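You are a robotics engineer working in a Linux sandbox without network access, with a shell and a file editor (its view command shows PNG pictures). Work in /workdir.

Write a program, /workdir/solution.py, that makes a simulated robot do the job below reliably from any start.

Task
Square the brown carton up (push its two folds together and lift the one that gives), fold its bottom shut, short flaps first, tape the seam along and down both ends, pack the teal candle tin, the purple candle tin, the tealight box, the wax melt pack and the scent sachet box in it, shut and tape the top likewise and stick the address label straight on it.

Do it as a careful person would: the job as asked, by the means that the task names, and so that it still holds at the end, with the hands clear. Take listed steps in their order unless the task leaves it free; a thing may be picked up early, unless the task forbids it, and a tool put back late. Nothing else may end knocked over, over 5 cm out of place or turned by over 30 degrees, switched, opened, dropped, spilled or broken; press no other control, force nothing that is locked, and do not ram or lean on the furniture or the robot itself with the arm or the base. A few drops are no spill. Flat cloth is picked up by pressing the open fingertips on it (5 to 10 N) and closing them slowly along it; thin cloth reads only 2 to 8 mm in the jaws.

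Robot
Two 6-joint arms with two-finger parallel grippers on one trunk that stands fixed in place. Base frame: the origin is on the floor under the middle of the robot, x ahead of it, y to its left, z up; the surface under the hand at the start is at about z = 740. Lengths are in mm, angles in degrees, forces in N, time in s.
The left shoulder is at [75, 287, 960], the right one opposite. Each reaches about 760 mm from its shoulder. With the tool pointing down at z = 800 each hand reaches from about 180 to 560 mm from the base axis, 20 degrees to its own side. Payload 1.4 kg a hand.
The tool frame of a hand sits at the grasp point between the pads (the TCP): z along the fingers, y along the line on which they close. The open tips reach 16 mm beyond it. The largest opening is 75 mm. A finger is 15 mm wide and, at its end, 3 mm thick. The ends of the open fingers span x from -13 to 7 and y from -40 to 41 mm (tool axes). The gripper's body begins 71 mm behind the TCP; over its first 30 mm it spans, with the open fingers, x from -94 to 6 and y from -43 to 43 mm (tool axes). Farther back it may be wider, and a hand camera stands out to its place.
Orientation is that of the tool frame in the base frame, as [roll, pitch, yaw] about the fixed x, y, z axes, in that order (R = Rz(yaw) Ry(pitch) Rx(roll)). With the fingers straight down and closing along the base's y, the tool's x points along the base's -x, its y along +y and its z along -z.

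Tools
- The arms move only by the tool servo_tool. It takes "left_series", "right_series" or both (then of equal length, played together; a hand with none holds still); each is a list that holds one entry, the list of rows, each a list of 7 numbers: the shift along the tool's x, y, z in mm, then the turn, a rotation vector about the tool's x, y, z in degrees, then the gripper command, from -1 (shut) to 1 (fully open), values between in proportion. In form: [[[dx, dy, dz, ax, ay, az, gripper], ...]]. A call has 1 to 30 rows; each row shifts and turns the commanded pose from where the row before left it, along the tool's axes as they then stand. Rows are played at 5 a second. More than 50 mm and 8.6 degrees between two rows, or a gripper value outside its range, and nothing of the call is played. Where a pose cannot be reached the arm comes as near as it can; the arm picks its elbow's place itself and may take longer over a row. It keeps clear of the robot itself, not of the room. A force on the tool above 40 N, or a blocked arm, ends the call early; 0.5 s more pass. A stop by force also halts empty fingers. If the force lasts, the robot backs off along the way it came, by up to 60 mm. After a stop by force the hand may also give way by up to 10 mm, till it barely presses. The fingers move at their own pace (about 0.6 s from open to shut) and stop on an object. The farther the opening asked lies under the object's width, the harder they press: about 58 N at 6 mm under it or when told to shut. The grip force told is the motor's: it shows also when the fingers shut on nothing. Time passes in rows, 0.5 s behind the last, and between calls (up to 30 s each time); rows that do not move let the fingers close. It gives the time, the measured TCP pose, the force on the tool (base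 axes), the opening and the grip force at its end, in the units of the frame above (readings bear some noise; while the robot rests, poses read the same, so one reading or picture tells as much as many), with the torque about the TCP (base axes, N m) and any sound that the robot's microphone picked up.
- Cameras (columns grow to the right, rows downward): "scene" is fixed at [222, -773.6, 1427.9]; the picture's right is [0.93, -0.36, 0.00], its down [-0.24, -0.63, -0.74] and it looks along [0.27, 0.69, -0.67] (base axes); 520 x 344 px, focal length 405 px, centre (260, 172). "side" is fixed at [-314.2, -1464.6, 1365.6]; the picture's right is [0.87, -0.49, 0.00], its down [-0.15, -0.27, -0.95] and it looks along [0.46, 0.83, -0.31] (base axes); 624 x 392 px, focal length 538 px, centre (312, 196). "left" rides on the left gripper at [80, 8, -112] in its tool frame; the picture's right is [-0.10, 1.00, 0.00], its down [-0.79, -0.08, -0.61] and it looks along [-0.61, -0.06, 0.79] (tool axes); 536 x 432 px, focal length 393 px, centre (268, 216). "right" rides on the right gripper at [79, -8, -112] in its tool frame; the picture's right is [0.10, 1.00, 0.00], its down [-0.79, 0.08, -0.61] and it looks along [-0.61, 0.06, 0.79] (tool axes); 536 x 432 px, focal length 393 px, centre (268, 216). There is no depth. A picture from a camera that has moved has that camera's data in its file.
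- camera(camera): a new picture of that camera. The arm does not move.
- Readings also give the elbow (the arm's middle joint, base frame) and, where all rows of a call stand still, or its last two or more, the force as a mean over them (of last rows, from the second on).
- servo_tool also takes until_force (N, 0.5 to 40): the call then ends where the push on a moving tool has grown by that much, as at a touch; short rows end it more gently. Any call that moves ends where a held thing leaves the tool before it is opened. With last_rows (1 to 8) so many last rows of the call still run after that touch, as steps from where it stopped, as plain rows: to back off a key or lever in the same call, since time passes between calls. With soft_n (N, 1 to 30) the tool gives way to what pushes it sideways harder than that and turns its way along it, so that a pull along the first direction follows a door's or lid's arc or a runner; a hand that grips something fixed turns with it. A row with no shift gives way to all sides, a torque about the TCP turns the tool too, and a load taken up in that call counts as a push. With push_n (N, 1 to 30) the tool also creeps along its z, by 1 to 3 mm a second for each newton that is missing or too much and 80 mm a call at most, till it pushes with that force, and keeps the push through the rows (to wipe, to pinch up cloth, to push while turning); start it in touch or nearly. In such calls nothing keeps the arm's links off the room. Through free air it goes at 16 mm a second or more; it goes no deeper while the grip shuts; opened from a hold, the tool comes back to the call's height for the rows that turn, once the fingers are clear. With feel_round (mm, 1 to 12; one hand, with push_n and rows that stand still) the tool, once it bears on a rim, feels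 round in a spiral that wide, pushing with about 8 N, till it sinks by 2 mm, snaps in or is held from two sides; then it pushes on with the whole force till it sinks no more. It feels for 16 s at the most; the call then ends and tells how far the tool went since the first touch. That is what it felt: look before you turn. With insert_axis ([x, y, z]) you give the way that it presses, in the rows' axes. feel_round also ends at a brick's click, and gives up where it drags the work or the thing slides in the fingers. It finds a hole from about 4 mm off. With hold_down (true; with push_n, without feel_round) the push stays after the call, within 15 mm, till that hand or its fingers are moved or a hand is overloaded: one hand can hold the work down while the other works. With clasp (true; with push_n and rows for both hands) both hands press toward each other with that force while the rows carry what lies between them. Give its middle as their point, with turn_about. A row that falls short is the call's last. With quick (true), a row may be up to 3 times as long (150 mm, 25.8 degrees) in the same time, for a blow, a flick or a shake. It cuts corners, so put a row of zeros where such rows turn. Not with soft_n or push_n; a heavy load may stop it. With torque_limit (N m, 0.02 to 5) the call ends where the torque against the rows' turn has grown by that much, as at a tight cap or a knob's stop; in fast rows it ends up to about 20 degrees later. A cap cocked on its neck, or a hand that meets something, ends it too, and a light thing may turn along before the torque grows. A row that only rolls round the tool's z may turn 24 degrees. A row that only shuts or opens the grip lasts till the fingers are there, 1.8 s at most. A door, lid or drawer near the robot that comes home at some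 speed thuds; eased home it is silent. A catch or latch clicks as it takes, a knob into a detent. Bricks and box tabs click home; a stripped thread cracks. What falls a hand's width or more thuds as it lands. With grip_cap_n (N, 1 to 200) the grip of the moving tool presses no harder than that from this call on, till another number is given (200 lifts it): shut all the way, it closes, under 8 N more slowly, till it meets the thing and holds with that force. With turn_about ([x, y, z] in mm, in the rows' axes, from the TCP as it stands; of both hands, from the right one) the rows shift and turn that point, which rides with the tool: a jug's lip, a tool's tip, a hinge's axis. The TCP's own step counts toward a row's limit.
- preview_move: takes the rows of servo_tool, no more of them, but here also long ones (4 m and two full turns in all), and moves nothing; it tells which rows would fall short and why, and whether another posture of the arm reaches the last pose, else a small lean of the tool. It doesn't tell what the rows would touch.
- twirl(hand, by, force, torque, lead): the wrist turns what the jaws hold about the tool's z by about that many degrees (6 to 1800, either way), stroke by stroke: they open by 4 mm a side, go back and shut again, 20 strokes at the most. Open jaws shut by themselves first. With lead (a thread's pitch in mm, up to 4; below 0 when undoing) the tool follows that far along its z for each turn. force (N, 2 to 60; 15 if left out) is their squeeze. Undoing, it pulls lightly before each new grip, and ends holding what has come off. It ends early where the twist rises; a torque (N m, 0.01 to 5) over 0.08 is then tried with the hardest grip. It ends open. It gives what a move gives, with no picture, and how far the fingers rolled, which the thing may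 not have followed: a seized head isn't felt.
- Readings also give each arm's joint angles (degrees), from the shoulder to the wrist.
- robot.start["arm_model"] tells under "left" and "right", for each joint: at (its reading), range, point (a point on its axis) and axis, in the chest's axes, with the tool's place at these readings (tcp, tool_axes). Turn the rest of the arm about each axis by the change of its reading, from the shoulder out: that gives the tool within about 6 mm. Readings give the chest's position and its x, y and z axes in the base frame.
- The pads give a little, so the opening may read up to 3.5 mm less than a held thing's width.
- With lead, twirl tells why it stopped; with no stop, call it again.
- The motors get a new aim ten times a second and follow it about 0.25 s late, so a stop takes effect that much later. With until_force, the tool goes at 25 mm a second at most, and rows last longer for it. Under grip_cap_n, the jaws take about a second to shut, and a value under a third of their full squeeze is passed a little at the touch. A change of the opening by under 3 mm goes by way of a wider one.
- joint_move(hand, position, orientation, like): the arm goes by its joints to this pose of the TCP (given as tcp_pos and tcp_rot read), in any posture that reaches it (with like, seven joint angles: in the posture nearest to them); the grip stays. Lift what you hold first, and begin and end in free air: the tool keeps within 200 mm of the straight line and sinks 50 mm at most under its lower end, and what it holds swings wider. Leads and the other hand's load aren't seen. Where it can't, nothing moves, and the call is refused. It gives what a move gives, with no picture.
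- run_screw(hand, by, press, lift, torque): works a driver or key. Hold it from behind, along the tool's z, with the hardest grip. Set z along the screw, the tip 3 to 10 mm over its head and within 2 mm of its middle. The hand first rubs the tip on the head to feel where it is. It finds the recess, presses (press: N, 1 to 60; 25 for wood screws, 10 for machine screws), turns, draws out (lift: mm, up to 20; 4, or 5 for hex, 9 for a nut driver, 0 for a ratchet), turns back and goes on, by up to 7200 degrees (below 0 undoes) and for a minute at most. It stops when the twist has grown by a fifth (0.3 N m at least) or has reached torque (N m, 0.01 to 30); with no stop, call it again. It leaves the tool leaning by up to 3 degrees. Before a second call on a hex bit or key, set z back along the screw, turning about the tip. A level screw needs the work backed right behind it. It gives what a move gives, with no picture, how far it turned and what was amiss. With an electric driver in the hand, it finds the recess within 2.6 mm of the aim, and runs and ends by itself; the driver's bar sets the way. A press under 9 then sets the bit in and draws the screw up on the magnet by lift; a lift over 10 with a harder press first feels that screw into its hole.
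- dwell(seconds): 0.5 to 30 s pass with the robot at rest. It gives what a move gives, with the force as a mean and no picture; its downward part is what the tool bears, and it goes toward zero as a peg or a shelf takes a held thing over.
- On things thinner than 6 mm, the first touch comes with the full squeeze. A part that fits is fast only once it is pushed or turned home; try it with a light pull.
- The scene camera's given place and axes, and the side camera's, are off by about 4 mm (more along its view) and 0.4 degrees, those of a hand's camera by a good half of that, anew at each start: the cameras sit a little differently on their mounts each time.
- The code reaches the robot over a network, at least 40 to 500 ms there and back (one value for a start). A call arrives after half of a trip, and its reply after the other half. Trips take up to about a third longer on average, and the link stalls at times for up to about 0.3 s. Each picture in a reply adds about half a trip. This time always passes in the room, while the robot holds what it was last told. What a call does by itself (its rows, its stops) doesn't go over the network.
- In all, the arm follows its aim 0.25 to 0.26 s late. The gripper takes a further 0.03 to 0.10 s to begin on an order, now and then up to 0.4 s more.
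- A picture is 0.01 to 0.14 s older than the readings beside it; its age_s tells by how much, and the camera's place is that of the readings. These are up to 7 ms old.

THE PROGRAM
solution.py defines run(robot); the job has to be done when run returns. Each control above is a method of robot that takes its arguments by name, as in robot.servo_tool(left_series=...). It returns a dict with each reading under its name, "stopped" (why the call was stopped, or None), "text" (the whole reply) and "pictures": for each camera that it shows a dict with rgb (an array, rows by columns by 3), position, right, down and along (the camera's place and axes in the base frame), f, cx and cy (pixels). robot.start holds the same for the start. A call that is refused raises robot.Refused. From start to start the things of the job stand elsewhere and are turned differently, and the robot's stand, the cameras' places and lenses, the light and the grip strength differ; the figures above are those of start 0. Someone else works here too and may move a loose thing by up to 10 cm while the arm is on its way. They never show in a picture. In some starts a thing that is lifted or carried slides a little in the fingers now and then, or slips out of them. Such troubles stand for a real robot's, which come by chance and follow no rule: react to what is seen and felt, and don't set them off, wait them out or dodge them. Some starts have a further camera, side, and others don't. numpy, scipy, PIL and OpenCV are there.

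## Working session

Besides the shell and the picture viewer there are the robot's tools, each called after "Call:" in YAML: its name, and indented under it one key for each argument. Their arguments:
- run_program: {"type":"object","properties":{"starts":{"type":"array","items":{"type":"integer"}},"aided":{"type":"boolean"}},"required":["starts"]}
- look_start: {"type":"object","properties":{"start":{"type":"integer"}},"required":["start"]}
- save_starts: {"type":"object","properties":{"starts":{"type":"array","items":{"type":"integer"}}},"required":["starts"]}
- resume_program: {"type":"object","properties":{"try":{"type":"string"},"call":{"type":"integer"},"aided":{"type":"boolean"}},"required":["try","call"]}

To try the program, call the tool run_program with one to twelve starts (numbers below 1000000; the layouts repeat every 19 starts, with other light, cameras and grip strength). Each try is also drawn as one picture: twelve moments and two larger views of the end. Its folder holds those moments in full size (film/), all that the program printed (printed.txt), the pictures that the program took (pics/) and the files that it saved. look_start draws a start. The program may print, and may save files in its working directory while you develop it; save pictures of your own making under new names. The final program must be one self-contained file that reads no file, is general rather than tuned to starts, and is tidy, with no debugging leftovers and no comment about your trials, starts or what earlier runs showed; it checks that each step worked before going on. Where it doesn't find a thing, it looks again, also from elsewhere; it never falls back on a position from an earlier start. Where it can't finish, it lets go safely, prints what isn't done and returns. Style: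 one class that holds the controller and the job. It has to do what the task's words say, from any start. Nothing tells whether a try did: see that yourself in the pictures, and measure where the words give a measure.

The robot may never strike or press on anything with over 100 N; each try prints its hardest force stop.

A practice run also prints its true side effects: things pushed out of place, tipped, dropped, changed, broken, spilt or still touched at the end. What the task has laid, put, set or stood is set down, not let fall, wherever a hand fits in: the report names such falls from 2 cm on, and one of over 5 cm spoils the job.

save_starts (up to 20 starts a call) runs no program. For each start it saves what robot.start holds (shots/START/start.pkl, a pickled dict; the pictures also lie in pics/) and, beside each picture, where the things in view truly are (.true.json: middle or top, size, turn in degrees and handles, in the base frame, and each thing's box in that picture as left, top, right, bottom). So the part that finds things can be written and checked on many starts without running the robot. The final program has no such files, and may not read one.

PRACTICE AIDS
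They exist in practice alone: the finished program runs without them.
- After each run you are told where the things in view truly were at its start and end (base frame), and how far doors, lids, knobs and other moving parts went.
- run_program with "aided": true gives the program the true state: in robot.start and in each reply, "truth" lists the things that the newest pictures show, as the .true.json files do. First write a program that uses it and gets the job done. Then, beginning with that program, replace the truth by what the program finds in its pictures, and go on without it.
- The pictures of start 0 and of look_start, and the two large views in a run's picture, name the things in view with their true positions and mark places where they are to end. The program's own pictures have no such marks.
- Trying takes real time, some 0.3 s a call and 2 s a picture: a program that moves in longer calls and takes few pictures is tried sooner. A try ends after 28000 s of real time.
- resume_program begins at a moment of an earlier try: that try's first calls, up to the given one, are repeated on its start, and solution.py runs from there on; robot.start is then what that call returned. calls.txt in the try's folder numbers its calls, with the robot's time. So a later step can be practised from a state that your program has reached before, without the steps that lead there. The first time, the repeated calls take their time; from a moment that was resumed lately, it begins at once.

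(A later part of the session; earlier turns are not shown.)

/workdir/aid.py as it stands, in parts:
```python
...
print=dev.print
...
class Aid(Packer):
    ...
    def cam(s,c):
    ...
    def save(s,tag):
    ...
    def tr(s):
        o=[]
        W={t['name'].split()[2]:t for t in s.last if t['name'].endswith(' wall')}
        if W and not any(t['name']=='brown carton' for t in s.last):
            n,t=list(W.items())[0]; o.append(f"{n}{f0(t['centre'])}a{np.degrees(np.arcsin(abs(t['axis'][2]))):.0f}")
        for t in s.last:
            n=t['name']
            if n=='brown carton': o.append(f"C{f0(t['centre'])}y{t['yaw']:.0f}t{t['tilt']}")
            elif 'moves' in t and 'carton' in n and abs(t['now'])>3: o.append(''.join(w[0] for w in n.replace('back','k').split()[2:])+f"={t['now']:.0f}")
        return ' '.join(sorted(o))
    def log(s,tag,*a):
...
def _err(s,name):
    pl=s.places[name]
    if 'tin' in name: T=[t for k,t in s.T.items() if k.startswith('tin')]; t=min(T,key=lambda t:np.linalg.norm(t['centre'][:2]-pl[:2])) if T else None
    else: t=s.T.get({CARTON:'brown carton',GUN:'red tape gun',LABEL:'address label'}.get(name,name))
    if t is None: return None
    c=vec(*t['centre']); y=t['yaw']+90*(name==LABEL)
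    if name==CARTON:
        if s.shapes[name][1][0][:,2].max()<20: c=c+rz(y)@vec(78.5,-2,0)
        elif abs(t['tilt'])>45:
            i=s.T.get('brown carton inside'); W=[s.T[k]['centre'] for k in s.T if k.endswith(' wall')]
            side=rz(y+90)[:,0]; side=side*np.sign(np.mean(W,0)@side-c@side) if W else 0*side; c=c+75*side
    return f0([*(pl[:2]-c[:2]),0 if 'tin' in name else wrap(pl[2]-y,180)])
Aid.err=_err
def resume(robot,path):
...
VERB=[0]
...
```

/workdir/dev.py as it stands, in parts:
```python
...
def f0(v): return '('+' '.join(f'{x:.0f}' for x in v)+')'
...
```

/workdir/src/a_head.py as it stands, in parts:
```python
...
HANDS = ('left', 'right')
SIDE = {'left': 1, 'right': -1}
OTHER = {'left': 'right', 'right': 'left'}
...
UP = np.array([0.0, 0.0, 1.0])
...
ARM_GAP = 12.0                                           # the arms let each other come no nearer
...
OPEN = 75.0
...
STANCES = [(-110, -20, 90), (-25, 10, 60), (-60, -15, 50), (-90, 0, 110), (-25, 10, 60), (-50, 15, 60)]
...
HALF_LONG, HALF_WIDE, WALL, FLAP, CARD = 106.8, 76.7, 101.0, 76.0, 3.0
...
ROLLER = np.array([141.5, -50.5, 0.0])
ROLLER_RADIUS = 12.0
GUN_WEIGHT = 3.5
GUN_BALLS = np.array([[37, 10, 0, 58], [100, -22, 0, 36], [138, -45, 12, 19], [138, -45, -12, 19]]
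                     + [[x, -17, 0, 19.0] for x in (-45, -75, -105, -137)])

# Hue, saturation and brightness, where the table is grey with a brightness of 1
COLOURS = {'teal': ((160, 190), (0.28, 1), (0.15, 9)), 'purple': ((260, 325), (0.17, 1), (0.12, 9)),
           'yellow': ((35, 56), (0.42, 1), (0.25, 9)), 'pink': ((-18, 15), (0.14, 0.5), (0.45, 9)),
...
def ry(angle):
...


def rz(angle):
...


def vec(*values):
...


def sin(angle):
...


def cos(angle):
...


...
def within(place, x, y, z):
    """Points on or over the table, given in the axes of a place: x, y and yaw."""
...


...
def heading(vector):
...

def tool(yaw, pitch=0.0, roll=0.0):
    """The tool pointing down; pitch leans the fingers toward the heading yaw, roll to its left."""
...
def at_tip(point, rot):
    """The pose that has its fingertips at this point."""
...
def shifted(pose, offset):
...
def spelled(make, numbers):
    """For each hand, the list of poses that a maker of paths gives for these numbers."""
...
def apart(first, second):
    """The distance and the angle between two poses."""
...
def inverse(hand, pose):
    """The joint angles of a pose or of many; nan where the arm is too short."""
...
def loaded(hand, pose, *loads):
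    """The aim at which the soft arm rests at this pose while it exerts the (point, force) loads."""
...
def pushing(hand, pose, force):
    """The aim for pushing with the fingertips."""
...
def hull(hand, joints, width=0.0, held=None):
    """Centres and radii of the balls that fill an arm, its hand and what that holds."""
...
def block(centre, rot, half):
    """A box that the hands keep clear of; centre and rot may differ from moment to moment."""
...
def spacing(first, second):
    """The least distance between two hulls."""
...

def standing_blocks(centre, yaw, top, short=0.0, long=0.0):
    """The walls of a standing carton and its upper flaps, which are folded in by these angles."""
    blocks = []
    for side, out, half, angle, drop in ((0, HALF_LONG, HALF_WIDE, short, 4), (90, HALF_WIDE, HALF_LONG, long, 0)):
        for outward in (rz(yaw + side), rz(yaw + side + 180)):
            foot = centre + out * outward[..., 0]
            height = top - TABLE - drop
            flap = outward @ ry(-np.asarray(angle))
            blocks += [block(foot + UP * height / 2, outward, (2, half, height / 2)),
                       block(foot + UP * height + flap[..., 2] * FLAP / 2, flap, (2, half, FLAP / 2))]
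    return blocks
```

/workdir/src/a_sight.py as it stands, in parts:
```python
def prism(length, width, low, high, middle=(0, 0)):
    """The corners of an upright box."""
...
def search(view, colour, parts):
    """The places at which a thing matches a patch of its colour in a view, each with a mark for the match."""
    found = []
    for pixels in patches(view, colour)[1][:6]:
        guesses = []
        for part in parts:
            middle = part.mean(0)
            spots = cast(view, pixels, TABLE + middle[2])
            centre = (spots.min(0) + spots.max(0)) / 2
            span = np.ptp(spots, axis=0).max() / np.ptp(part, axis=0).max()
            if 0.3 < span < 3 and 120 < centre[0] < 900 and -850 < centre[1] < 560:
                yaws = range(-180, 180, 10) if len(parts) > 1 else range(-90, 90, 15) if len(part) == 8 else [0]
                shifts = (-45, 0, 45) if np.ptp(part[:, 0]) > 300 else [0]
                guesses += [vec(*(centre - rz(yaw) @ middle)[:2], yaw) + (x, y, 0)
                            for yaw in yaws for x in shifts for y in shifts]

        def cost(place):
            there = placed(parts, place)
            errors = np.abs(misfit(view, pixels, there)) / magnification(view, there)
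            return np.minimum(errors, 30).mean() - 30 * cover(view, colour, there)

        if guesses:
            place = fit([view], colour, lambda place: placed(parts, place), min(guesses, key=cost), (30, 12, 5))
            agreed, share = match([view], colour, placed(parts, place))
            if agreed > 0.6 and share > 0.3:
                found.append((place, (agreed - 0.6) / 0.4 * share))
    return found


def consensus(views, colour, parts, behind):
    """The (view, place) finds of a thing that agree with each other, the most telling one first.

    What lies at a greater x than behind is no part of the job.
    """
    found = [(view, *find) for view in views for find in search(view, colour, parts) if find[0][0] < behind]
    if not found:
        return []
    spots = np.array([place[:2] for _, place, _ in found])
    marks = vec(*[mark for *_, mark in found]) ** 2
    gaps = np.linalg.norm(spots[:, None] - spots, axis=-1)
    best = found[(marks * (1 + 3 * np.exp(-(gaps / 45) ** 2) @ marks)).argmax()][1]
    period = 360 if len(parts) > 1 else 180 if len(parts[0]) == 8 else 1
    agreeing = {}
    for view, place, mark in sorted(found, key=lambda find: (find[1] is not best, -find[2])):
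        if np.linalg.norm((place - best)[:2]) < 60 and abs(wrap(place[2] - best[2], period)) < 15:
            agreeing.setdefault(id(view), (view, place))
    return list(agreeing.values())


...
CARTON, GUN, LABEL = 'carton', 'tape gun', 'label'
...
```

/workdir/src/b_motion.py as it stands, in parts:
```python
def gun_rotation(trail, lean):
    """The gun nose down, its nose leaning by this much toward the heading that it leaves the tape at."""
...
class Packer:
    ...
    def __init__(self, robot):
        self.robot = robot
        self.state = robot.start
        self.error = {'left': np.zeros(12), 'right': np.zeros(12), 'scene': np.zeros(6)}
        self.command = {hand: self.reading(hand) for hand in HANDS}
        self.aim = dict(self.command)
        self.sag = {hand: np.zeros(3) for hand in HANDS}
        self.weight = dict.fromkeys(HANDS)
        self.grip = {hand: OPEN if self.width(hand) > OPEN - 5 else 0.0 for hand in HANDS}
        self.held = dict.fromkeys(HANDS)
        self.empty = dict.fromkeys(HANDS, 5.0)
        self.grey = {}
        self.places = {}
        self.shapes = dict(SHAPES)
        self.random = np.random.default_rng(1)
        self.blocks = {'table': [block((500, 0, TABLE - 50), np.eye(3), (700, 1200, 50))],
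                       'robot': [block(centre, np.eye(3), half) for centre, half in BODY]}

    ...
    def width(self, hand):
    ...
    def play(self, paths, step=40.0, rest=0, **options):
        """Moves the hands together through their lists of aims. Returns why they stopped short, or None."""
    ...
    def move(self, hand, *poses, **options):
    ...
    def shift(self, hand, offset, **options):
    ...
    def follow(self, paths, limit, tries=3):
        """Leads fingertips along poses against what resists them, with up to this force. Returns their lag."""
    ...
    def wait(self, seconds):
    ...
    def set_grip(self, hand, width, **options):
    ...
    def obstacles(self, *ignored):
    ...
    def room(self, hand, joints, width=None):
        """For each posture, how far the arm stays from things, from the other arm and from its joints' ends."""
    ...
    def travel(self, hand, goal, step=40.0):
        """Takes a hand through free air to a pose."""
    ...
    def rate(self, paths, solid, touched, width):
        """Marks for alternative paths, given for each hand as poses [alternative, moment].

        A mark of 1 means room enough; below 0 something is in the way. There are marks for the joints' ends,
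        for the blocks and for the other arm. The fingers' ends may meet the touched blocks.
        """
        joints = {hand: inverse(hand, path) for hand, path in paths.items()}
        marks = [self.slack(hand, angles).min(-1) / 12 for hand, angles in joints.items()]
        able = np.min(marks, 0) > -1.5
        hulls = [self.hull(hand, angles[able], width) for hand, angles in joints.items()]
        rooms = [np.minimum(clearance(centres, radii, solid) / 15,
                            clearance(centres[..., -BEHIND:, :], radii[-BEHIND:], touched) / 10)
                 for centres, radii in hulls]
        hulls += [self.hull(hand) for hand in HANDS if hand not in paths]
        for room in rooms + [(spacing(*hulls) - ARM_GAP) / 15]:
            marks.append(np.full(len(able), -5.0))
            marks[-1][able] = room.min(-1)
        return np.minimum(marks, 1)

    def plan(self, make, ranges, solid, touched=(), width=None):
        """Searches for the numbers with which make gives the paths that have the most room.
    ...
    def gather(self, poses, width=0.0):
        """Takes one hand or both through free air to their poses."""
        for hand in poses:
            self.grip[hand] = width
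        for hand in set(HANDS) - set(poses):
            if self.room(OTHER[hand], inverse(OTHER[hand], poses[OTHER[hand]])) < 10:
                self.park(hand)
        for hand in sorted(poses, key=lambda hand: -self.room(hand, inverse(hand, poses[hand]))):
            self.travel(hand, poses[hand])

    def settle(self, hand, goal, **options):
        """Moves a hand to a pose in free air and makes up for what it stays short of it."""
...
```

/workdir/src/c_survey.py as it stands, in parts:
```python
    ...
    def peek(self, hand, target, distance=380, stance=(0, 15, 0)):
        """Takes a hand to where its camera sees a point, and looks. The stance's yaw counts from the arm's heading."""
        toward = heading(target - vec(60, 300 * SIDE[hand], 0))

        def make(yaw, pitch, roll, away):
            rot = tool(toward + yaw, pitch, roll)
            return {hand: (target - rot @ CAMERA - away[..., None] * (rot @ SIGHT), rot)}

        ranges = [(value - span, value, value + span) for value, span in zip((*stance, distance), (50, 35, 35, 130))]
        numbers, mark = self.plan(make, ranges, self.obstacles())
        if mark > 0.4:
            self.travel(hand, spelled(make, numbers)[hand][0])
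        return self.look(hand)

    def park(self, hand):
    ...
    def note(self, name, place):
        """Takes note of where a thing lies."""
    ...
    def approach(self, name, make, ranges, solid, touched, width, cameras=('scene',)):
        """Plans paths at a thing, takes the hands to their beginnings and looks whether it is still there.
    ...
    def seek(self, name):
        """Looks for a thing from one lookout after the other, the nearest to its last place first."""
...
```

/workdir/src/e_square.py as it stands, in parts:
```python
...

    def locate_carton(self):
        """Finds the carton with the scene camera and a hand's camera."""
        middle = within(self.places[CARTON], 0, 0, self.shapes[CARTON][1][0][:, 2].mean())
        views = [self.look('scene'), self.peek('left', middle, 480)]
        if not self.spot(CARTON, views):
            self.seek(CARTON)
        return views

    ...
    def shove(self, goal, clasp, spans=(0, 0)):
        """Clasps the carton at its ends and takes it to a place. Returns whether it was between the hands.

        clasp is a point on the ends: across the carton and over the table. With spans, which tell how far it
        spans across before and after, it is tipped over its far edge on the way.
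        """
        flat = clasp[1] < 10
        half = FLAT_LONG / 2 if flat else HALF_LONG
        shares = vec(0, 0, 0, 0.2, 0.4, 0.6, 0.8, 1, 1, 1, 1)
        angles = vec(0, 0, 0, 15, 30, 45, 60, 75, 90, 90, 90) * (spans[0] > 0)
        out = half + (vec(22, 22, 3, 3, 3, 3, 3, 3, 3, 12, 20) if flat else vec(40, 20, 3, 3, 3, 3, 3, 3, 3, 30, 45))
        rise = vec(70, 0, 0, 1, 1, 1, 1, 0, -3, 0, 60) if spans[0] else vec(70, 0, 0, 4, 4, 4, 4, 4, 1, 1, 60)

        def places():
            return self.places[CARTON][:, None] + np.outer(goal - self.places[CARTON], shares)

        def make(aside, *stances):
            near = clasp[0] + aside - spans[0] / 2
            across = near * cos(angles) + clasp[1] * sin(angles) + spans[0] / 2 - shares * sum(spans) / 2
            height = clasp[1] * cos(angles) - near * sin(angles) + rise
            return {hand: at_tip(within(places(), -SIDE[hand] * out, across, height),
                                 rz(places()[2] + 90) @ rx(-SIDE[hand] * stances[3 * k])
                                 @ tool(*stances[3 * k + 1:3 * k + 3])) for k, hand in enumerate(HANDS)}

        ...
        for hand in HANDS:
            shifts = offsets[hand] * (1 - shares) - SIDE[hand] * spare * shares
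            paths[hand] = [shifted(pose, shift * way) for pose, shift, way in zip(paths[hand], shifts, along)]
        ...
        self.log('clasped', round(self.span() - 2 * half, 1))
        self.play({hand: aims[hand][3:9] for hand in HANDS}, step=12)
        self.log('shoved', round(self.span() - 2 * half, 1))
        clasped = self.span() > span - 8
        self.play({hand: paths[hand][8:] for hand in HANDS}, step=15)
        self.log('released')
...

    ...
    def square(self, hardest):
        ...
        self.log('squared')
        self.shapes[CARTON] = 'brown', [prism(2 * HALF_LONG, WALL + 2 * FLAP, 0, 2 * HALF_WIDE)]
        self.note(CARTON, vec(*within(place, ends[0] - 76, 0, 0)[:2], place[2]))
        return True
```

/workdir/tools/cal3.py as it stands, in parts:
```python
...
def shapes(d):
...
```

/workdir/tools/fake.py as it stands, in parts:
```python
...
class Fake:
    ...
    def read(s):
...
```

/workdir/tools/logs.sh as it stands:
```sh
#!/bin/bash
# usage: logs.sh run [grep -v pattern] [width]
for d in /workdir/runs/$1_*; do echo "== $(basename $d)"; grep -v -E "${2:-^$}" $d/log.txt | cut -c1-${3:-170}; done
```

View /workdir/view/a.png

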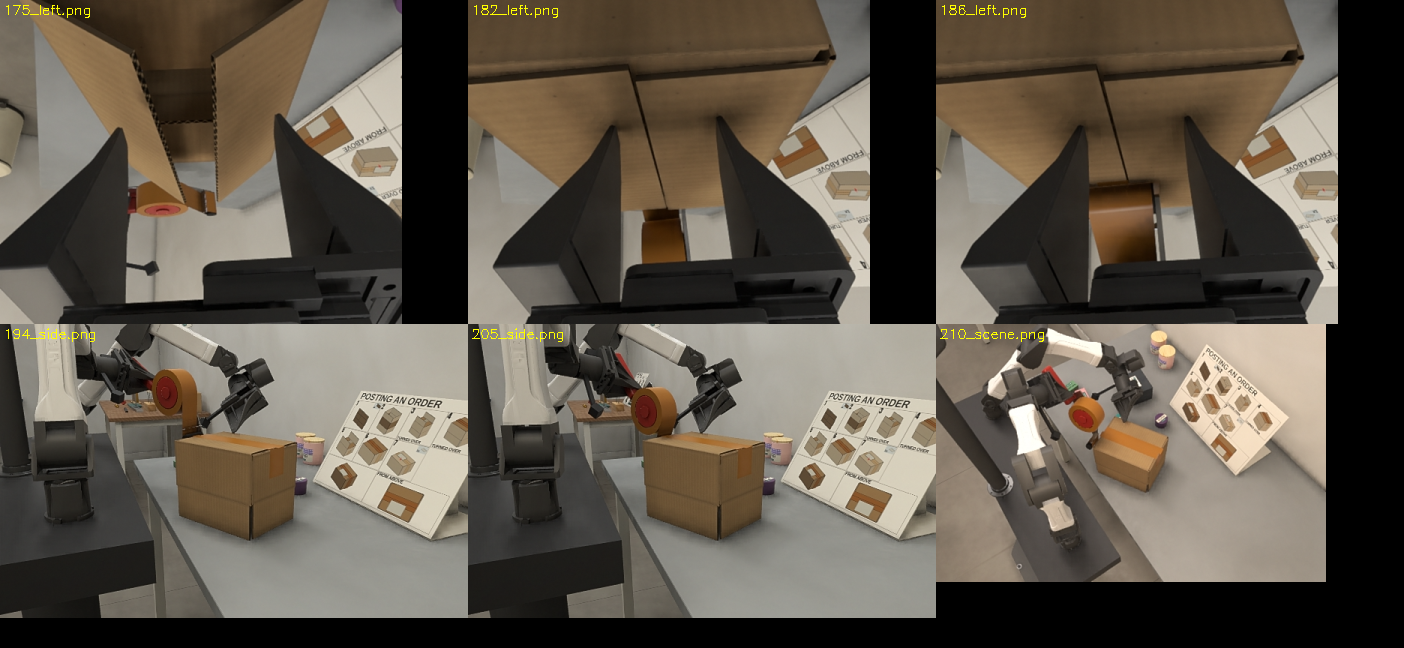

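```bash
cd /workdir; python3 - <<'E'
s=open('src/a_head.py').read()
i=s.index('def standing_blocks(')
s=s[:i]+'''def standing_blocks(place, top, short=0.0, long=0.0):
    """The walls of a standing carton and its upper flaps, which are folded in by these angles."""
    blocks = []
    for side, out, half, angle, drop in ((0, HALF_LONG, HALF_WIDE, short, 4), (90, HALF_WIDE, HALF_LONG, long, 0)):
        for outward, folded in zip(rz([place[2] + side + 180, place[2] + side]),
                                   angle if isinstance(angle, tuple) else (angle, angle)):
            foot = within(place, 0, 0, 0) + out * outward[:, 0]
            height = top - drop
            flap = outward @ ry(-np.asarray(folded))
            blocks += [block(foot + UP * height / 2, outward, (2, half, height / 2)),
                       block(foot + UP * height + flap[..., 2] * FLAP / 2, flap, (2, half, FLAP / 2))]
    return blocks
'''
s=s.replace('''ROLLER_RADIUS = 12.0
GUN_WEIGHT = 3.5
''','''GUN_GRIP = np.array([-42.0, -17, 0])
GUN_CENTRE = np.array([15.0, -5, 0])
GUN_HEIGHT = 29.0                                        # of its axes, when it lies on the table
GUN_WEIGHT = 3.5
''')
open('src/a_head.py','w').write(s)

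s=open('src/a_sight.py').read()
s=s.replace("if len(part) == 8 else [0]","if len(part) < 24 else [0]").replace("180 if len(parts[0]) == 8 else 1","180 if len(parts[0]) < 24 else 1")
open('src/a_sight.py','w').write(s)

s=open('src/b_motion.py').read()
s=s.replace('''        for hand in set(HANDS) - set(poses):
            if self.room(OTHER[hand], inverse(OTHER[hand], poses[OTHER[hand]])) < 10:
                self.park(hand)
''','''        for hand in set(HANDS) - set(poses) - self.holding:
            if spacing(self.hull(hand), self.hull(OTHER[hand], inverse(OTHER[hand], poses[OTHER[hand]]))) < 60:
                self.park(hand)
''')
s=s.replace("        self.empty = dict","        self.holding = set()\n        self.empty = dict")
s=s.replace("        hulls += [self.hull(hand) for hand in HANDS if hand not in paths]\n        for room in rooms + [(spacing(*hulls) - ARM_GAP) / 15]:",
"        hulls += [self.hull(hand) for hand in self.holding if hand not in paths]\n        for room in rooms + [(spacing(hulls[0], other) - ARM_GAP) / 15 for other in hulls[1:]]:")
open('src/b_motion.py','w').write(s)

s=open('src/c_survey.py').read()
s=s.replace("""        if mark > 0.4:
            self.travel(hand, spelled(make, numbers)[hand][0])""","""        if mark > 0.4:
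            self.gather({hand: spelled(make, numbers)[hand][0]}, self.grip[hand])""")
open('src/c_survey.py','w').write(s)

s=open('src/e_square.py').read()
i=s.index("        shares = vec(0, 0, 0, 0.2"); j=s.index("        def places():")
s=s[:i]+'''        angles = vec(0, 0, 0, 15, 30, 45, 57, 68, 79, 90, 90, 90)
        shares = np.minimum(angles / (0.7 * heading(vec(clasp[1], spans[0] / 2 - clasp[0])) if spans[0] else 79), 1)
        out = half + (vec(22, 22, *[3] * 8, 12, 20) if flat else vec(40, 20, *[3] * 8, 30, 45))
        rise = vec(70, 0, 0, 0, 0, 0, -1, -2, -3, -3, 0, 60) if spans[0] else vec(70, 0, 0, *[4] * 6, 1, 1, 60)
        angles *= spans[0] > 0

'''+s[j:]
s=s.replace("aims[hand][3:9]","aims[hand][3:10]").replace("paths[hand][8:] for","paths[hand][9:] for")
s=s.replace("""            height = clasp[1] * cos(angles)""","""            across += 5 * (angles == 90)
            height = clasp[1] * cos(angles)""")
s=s.replace("""        self.shapes[CARTON] = 'brown', [prism(2 * HALF_LONG, WALL + 2 * FLAP, 0, 2 * HALF_WIDE)]
        self.note(CARTON, vec(*within(place, ends[0] - 76, 0, 0)[:2], place[2]))
""","""        self.places[CARTON] = vec(*within(place, ends[0] - 76, 0, 0)[:2], place[2])
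        self.reshape(WALL + 2 * FLAP, 2 * HALF_WIDE)
""")
s=s.replace('''    def locate_carton(self):''','''    def reshape(self, across, top, long=90):
        """Takes note of the carton's shape: its span, the height of its walls and how far flaps on them are folded."""
        self.top = top
        corners = [prism(2 * HALF_LONG, across, 0, top),
                   prism(2 * HALF_LONG, across - 2 * FLAP * sin(long), top, top + FLAP * cos(long))]
        self.shapes[CARTON] = 'brown', [np.vstack(corners[:1 + (long < 90)])]
        self.note(CARTON, self.places[CARTON])

    def on_carton(self, along, across, height):
        """A point given along the seam, across it and above the carton's upper creases."""
        return within(self.places[CARTON], along, across, self.top + height)

    def locate_carton(self):''')
open('src/e_square.py','w').write(s)

open('src/f_carton.py','w').write('''
    # Flaps

    def folding(self, short, ends):
        """Takes the hands to two opposite flaps. Returns their paths for folding them to these angles and back."""
        shares = np.concatenate([[0, 0], np.linspace(0, 1, 9), [0.8, 0.62, 0.45]])
        gaps = vec(35, 20, *[4] * 10, 12, 30)
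        angles = np.outer(ends, shares)

        def make(aside, *stances):
            paths = {}
            for k, hand in enumerate(HANDS):
                outward = rz(self.places[CARTON][2] + 90 * short + 90 * SIDE[hand])
                flap = outward @ ry(-angles[k])
                hinge = self.on_carton(0, 0, -4 * short) + outward[:, 0] * (HALF_LONG if short else HALF_WIDE)
                tips = hinge + (48 if short else 60) * flap[..., 2] + gaps[:, None] * flap[..., 0]
                tips[0] += 40 * UP
                lean = outward @ ry(stances[6 + k] * (0.5 - shares)) @ outward.T
                paths[hand] = at_tip(tips + SIDE[hand] * aside[..., None] * outward[:, 1],
                                     lean @ tool(*stances[3 * k:3 * k + 3]))
            return paths

        def touched():
            return standing_blocks(self.places[CARTON], self.top,
                                   *((tuple(angles), 0) if short else (90, tuple(angles[::-1]))))

        return spelled(make, self.approach(CARTON, make, [(-45, 0, 45)] + STANCES + [(-20, 0, 50)] * 2,
                                           lambda: self.obstacles(CARTON), touched, 0))

    def fold(self, paths, seconds=0):
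        """Folds flaps along their paths and holds them for a while, since card springs back the less for it."""
        self.play({hand: path[1:3] for hand, path in paths.items()}, step=15)
        lag = self.follow({hand: path[3:11] for hand, path in paths.items()}, 12)
        if seconds:
            self.wait(seconds)
        self.log('held', round(lag))
        return lag

    def let_go(self, paths):
        self.play({hand: path[11:] for hand, path in paths.items()}, step=10)
        self.log('let go')

    def shut_flaps(self, packed):
        """Folds the short flaps and then the long ones, which spring half open again."""
        paths = self.folding(True, (140 if packed else 155, 155))
        self.fold(paths, 15)
        self.let_go(paths)
        paths = self.folding(False, (90, 90))
        if packed:
            self.pin_flap(paths)
        self.fold({'left': paths['left']} if packed else paths, 8)
        self.let_go(paths)
        self.reshape(2 * HALF_WIDE, self.top, 50)

    def pin_flap(self, paths):
        """Folds the near long flap while the left hand keeps down the short one that the goods let spring back."""
        pass

    # The tape gun

    def gun_pose(self, place, turned, pitch, height=0):
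        """The pose in which a hand holds the gun that lies at a place; turned is 180 for the grip that tapes."""
        return within(place, *GUN_GRIP[:2], GUN_HEIGHT + height), tool(place[2] + turned, pitch)

    def take_gun(self, turned, pitches, goal=None):
        """Takes the gun by its handle, so that it can be laid down at the goal."""
        def make(pitch):
            places = np.repeat([self.places[GUN], self.places[GUN] if goal is None else goal], 2, 0).T
            pos, rot = self.gun_pose(places, turned, pitch, vec(80, 0, 0, 60))
            return {'right': (pos + 0 * pitch[..., None], rot)}

        pitch, = self.approach(GUN, make, [pitches], lambda: self.obstacles('table', GUN),
                               lambda: self.blocks['table'], 52, ['right', 'scene'])
        self.settle('right', self.gun_pose(self.places[GUN], turned, pitch, 50))
        self.move('right', self.gun_pose(self.places[GUN], turned, pitch), step=15)
        self.set_grip('right', 0, rest=2, grip_cap_n=200)
        self.log('gun', self.width('right'))
        self.mount = turned, pitch
        self.held['right'] = np.column_stack([(GUN_BALLS[:, :3] - GUN_GRIP) @ tool(*self.mount), GUN_BALLS[:, 3]])
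        self.weight['right'] = (GUN_CENTRE - GUN_GRIP) @ tool(*self.mount)
        del self.blocks[GUN]
        self.shift('right', (20 if goal is not None else 70) * UP, step=15)

    def lay_gun(self, place):
        """Lays the gun down at a place."""
        above = self.gun_pose(place, *self.mount, 20)
        if apart(above, self.aim['right'])[0] > 150:
            self.travel('right', shifted(above, 50 * UP))
        self.settle('right', above, step=15)
        self.move('right', shifted(above, -19 * UP), step=10)
        self.held['right'] = self.weight['right'] = None
        self.move('right', shifted(above, -20 * UP))
        self.set_grip('right', 52)
        self.shift('right', 70 * UP, step=20)
        self.note(GUN, place)

    def taping(self, along, height, lean, push=0, press=0, across=0):
        """The aim that has the gun's roller at this point of the seam, where it exerts these forces."""
        yaw = self.places[CARTON][2]
        rot = gun_rotation(yaw, lean)
        roller = self.on_carton(along, across, height)
        pose = roller + rot @ (GUN_GRIP - ROLLER), rot @ tool(*self.mount)
        return loaded('right', pose, (roller, rz(yaw) @ vec(push, 0, -press))) if push or press else pose

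    def hold_flaps(self):
        """Presses both long flaps down with the left hand's open fingers."""
        def make(pitch, along):
            return {'left': at_tip(self.on_carton(along, 0, vec(75, 20, 3)), tool(self.places[CARTON][2], pitch))}

        numbers = self.approach(CARTON, make, [(20, 30, 40), (-65, -55, -45)], lambda: self.obstacles(CARTON),
                                lambda: [], OPEN, ['left', 'scene'])
        above, low, down = spelled(make, numbers)['left']
        self.move('left', above, low, step=10)
        self.set_grip('left', 50)
        self.move('left', pushing('left', down, -6 * UP), pushing('left', down, -14 * UP), step=5)
        self.holding.add('left')
        self.reshape(2 * HALF_WIDE, self.top)
        self.log('down')
        return down

    def hold_aside(self, down):
        """Takes the left hand out of the gun's way, to press on the carton beside the seam."""
        path = [self.taping(*point[:3]) for point in TAPING[6:]] + [self.taping(-120, -60, 25)]

        def make(along, *stance):
            pos, rot = at_tip(self.on_carton(along, 58, 3 + np.zeros(len(path))), tool(*stance))
            return {'left': (pos, rot), 'right': tuple(np.array(parts) + 0 * like for parts, like
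                                                       in zip(zip(*path), (pos, rot)))}

        numbers, _ = self.plan(make, [(-70, 0, 70)] + STANCES[:3], self.obstacles(CARTON), self.blocks[CARTON], 0)
        aside = spelled(make, numbers)['left'][0]
        back = -rz(self.places[CARTON][2])[:, 0]
        self.move('left', down, shifted(down, 22 * UP + 5 * back), shifted(down, 42 * UP + 30 * back), step=10)
        self.gather({'left': shifted(aside, 30 * UP)})
        self.move('left', aside, pushing('left', aside, -14 * UP), step=8)
        return aside

    def tape(self):
        """Tapes the seam: up the near end, along the top and down the far end, where the blade cuts the tape."""
        down = self.hold_flaps()
        self.take_gun(180, (-16, -15, -14))
        self.travel('right', self.taping(155, -50, 0))
        self.settle('right', self.taping(145, -55, 0))
        self.log('before')
        self.cam('left')
        self.move('right', *[self.taping(*point) for point in TAPING[:7]], step=8)
        self.log('top')
        self.cam('left')
        self.holding.add('right')
        aside = self.hold_aside(down)
        self.holding.remove('right')
        self.move('right', *[self.taping(*point) for point in TAPING[7:]], step=8)
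        self.log('down')
        for lean in range(65, 15, -5):
            self.move('right', self.taping(-120, -60, lean, 4, 2), step=8)
            if 'snap' in self.state.get('heard', ''):
                break
        self.log('cut', lean)
        self.move('right', self.taping(-175, -60, lean), self.taping(-185, 30, 45), step=12)
        self.move('left', aside, shifted(aside, 50 * UP), step=15)
        self.holding.clear()
        self.log('taped')
        self.park('left')
        self.lay_gun(self.places[GUN])
''')
s=open('src/a_head.py').read()
s=s.replace('''
# Hue, saturation''','''# The way of its roller: along the seam, over the creases, the gun's lean, its push along the seam and its press down
TAPING = [(120, -55, 0, 0, 0), (120, -55, 0, -5, 0), (120, -20, 0, -5, -1), (120, 0, 0, -5, -1), (117, 10, 3, -4, 2),
          (107, 14, 6, -2, 5), (50, 14, 10, -2, 5), (0, 14, 20, -2, 5), (-60, 14, 45, -2, 5), (-107, 14, 65, -2, 4),
          (-117, 10, 70, 1, 3), (-120, 0, 70, 3, 2), (-120, -20, 70, 4, 2), (-120, -60, 70, 4, 2)]

# Hue, saturation''')
open('src/a_head.py','w').write(s)
s=open('aid.py').read()
s=s.replace("""            elif 'moves' in t and""","""            elif n=='red tape gun' and t['centre'][2]>775: o.append(f"G{f0(t['centre'])}t{t['tilt']}")
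            elif 'moves' in t and""")
s=s.replace("""        if W and not any""","""        if VERB[0] and W and not any""")
s=s.replace("""        elif abs(t['tilt'])>45:
            i=s.T.get('brown carton inside'); W=[s.T[k]['centre'] for k in s.T if k.endswith(' wall')]
            side=rz(y+90)[:,0]; side=side*np.sign(np.mean(W,0)@side-c@side) if W else 0*side; c=c+75*side
""","""        else:
            W={t['name'].split()[2]:t for t in s.last if t['name'].endswith(' wall')}
            if 'left' in W and 'right' in W: a,b=(vec(*W[k]['centre']) for k in('left','right')); c=(a+b)/2; y=heading(b-a)
            elif 'back' in W and t in s.last: c=(c+W['back']['centre'])/2
            else: return '?'
""")
s=s.replace("        if s.shapes[name][1][0][:,2].max()<20: c=","        if s.shapes[name][1][0][:,2].max()<20:\n            if t not in s.last: return '?'\n            c=")
open('aid.py','w').write(s)
E
tools/build.sh
cat > solution.py <<'E'
import sys; sys.path.insert(0,'/workdir')
from aid import *
@main
def run(robot):
    p=resume(robot,'043_start17/squared')
    print(p.shove(p.work,(-35,35),(253,153))); p.reshape(2*HALF_WIDE,177,0); p.cam('scene'); p.log('end'); p.save('flip1')
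    p.shut_flaps(False); p.save('shut')
    p.seek(GUN); g=p.places[GUN]; print(g, heading(g[:2]-(60,-300)))
E
```

```text
(no output)
```

Call:
resume_program:
  try: "043_start17"
  call: 147
  aided: true

```text
start 17: the program ran to its end; ended at 409 s after 70 calls; force stops 0; side effects: none; picture: runs/045_start17/film.png
truly, at the start (base frame, mm): brown carton middle [523.0, -275.0, 742.0], turned -90.0 degrees; candle tin middle [574.0, -93.0, 759.0], turned 18.0 degrees; brown carton inside top [478.0, -275.0, 818.0], turned -90.0 degrees; candle tin middle [519.0, 170.0, 759.0], turned 50.0 degrees; tealight box middle [378.0, 59.0, 758.0], turned 87.0 degrees; wax melt pack middle [459.0, -36.0, 752.0], turned -107.0 degrees; scent sachet box middle [629.0, 112.0, 751.0], turned 145.0 degrees; address label middle [666.0, -40.0, 815.0], turned -90.0 degrees; brown carton left bottom flap middle [438.0, -245.0, 748.0], turned to 0.0 degrees (shut 90.0, open 0.0); brown carton front bottom flap middle [434.0, -275.0, 742.0], turned to 0.0 degrees (shut 90.0, open 0.0); brown carton left wall middle [523.0, -245.0, 748.0], turned to 2.0 degrees (shut 90.0, open 0.0); brown carton back bottom flap middle [434.0, -425.0, 751.0], turned to 0.0 degrees (shut 90.0, open 0.0); brown carton left top flap middle [608.0, -245.0, 748.0], turned to 0.0 degrees (shut 90.0, open 0.0); brown carton right bottom flap middle [438.0, -455.0, 744.0], turned to -0.0 degrees (shut 90.0, open 0.0); brown carton back wall middle [523.0, -425.0, 751.0], turned to 178.0 degrees (shut 90.0, open 0.0); brown carton front top flap middle [612.0, -275.0, 742.0], turned to 0.0 degrees (shut 90.0, open 0.0)
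truly, at the end (base frame, mm): brown carton middle [378.0, -257.0, 866.0], turned -36.0 degrees; candle tin middle [564.0, 274.0, 759.0], turned 19.0 degrees; brown carton inside top [424.0, -194.0, 911.0], turned -36.0 degrees; candle tin middle [519.0, 170.0, 759.0], turned 50.0 degrees; tealight box middle [413.0, 164.0, 758.0], turned 160.0 degrees; wax melt pack middle [422.0, 262.0, 752.0], turned -14.0 degrees; scent sachet box middle [629.0, 112.0, 751.0], turned 145.0 degrees; address label middle [666.0, -40.0, 815.0], turned -90.0 degrees
truly, parts that move: brown carton left bottom flap turns from 90 (shut) to 0 (open) degrees: 0 at the start, 0 to 157.6 on the way, 95.8 at the end; brown carton front bottom flap turns from 90 (shut) to 0 (open) degrees: 0 at the start, -0.7 to 48.8 on the way, 20.3 at the end; brown carton left wall turns from 90 (shut) to 0 (open) degrees: 2 at the start, 2 to 94.2 on the way, 87.4 at the end; brown carton back bottom flap turns from 90 (shut) to 0 (open) degrees: 0 at the start, -2.6 to 31.9 on the way, 13.2 at the end; brown carton left top flap turns from 90 (shut) to 0 (open) degrees: 0 at the start, 0 to 0 on the way, 0 at the end; brown carton right bottom flap turns from 90 (shut) to 0 (open) degrees: -0 at the start, -0 to 145.4 on the way, 88.1 at the end; brown carton back wall turns from 90 (shut) to 0 (open) degrees: 178 at the start, 85.8 to 178 on the way, 92.6 at the end; brown carton front top flap turns from 90 (shut) to 0 (open) degrees: 0 at the start, 0 to 1.1 on the way, 1.1 at the end
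```

```bash
cd /workdir; tools/logs.sh 045 '^  File|^      ' 190
```

```text
== 045_start17
148 plan shove 0.98 [  0.  43.  -4.   1.  36. -12.  28.] 0.2s
151 spot carton (421 -142 -85) moved (3 -17 -1) 1.00 0.78 err (-7 8 -0)
151 plan shove 0.98 [-0. 37.  1. -3. 36. -2. 30.] 0.2s
154 spot carton (421 -142 -85) moved (0 0 0) 0.95 0.67 err (-7 8 0)
154 levels (0.0 0.0) L(373 -0 847)(-3 1 1) R(397 -292 845)(-1 0 1) C(428 -150 742)y-85t0 kw=91 lw=89 rw=89
160 met (1.2 -1.8) L(376 -39 774)(-2 4 1) R(397 -250 775)(1 -4 -1) C(428 -148 742)y-85t0 lw=89 rw=89
161 clasped -2.5 L(376 -39 776)(1 2 -2) R(394 -249 779)(-2 -2 1) C(427 -149 744)y-86t1 lw=89 rw=89
162 shoved -0.9 L(386 -67 904)(-4 6 1) R(475 -260 904)(1 -4 0) C(403 -184 866)y-67t84 lw=87 rw=87
163 released L(367 -25 960)(0 -0 -2) R(492 -301 963)(-4 3 -2) C(399 -184 866)y-67t90 lw=86 rw=86
True
164 end L(367 -25 960)(0 -0 -2) R(492 -301 963)(-4 3 -2) C(399 -184 866)y-67t90 lw=86 rw=86
##### flip1 call 164 t 304.7
164 plan folding 0.26 [ -2. -58.  27.  12.  10.  35.  10.  12.  12.] 0.9s
    why left slack 9@12 q[49. 49. 48. 56. 98. -7.]; solid 74 robot ball -1 moment 8; touched 3 1 ball -42 moment 10; gap 21@12
    why right slack 32@0 q[ -5.  23.  74.  53.  67. -10.]; solid 96 robot ball -1 moment 0; touched 3 5 ball -13 moment 9; gap 21@12
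167 spot carton (465 -155 -65) moved (4 -7 0) 0.97 0.65 err (-7 4 2)
188 held 6 L(435 -80 876)(2 -6 5) R(502 -227 872)(-1 5 8) C(407 -195 866)y-69t90 fbf=4 kw=86 lbf=158 lw=94 rbf=145 rw=94
189 let go L(437 -86 955)(3 -4 1) R(499 -220 960)(-4 -0 -1) C(403 -190 866)y-68t90 kw=88 lbf=96 lw=92 rbf=88 rw=92
189 plan folding 0.52 [ 24.  35.  24. -44.   2.  21.  30.   2.   7.] 0.8s
192 spot carton (466 -153 -69) moved (1 2 -4) 0.98 0.80 err (-8 6 -1)
210 held 9 L(480 -123 928)(6 8 8) R(440 -136 923)(-8 -7 9) C(373 -233 866)y-46t90 fbf=20 kbf=23 ktf=9 kw=93 lbf=96 lw=87 rbf=88 rw=87
211 let go L(517 -111 983)(-3 3 -1) R(401 -151 983)(4 -0 1) C(378 -257 866)y-36t90 fbf=20 kbf=13 kw=93 lbf=96 lw=87 rbf=88 rw=87
##### shut call 211 t 392.4
217 spot tape gun (564 -658 12) moved (-2 3 0) 0.63 1.18 err (7 18 2)
[ 563.6 -657.8   12.3] -35.38903529133382
```

```bash
cd /workdir/runs/045_start17; ls film; python3 /workdir/tools/mont.py /workdir/view/a.png 3 0.9 $(ls film/*.png | sed -n '6,11p')
```

```text
00_278s.png
01_285s.png
02_288s.png
03_305s.png
04_305s.png
05_311s.png
06_349s.png
07_361s.png
08_380s.png
09_404s.png
10_408s.png
11_409s.png
```

View /workdir/view/a.png

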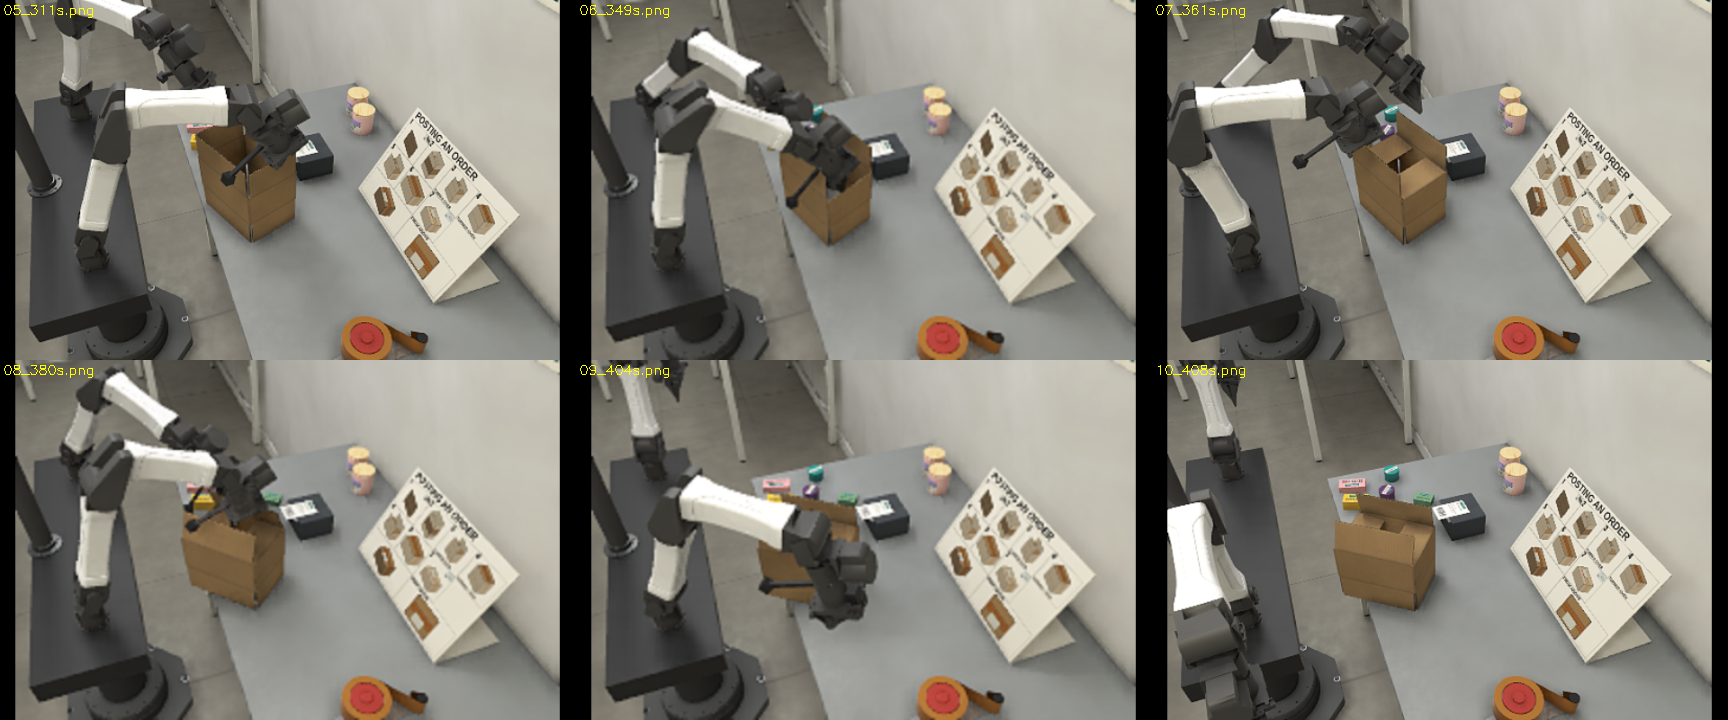

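```bash
cd /workdir; ls; wc -l src/*.py aid.py; cat tools/build.sh tools/logs.sh; cat solution.py; ls runs | tail -20
```

```text
__pycache__
aid.py
dev.py
kin.py
packer.py
pics
runs
shots
solution.py
src
start0
tools
view
  293 src/a_head.py
  248 src/a_sight.py
  280 src/b_motion.py
  205 src/c_survey.py
  104 src/d_goods.py
  205 src/e_square.py
  164 src/f_carton.py
  127 aid.py
 1626 total
#!/bin/bash
cd /workdir; cat src/[a-y]_*.py > packer.py
#!/bin/bash
# usage: logs.sh run [grep -v pattern] [width]
for d in /workdir/runs/$1_*; do echo "== $(basename $d)"; grep -v -E "${2:-^$}" $d/log.txt | cut -c1-${3:-170}; done
import sys; sys.path.insert(0,'/workdir')
from aid import *
@main
def run(robot):
    p=resume(robot,'043_start17/squared')
    print(p.shove(p.work,(-35,35),(253,153))); p.reshape(2*HALF_WIDE,177,0); p.cam('scene'); p.log('end'); p.save('flip1')
    p.shut_flaps(False); p.save('shut')
    p.seek(GUN); g=p.places[GUN]; print(g, heading(g[:2]-(60,-300)))
033_start12
033_start5
034_start14
034_start3
034_start7
034_start8
035_start14
035_start8
036_start17
036_start3
037_start17
038_start9
039_start17
039_start9
040_start17
041_start17
042_start17
043_start17
044_start17
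045_start17
```

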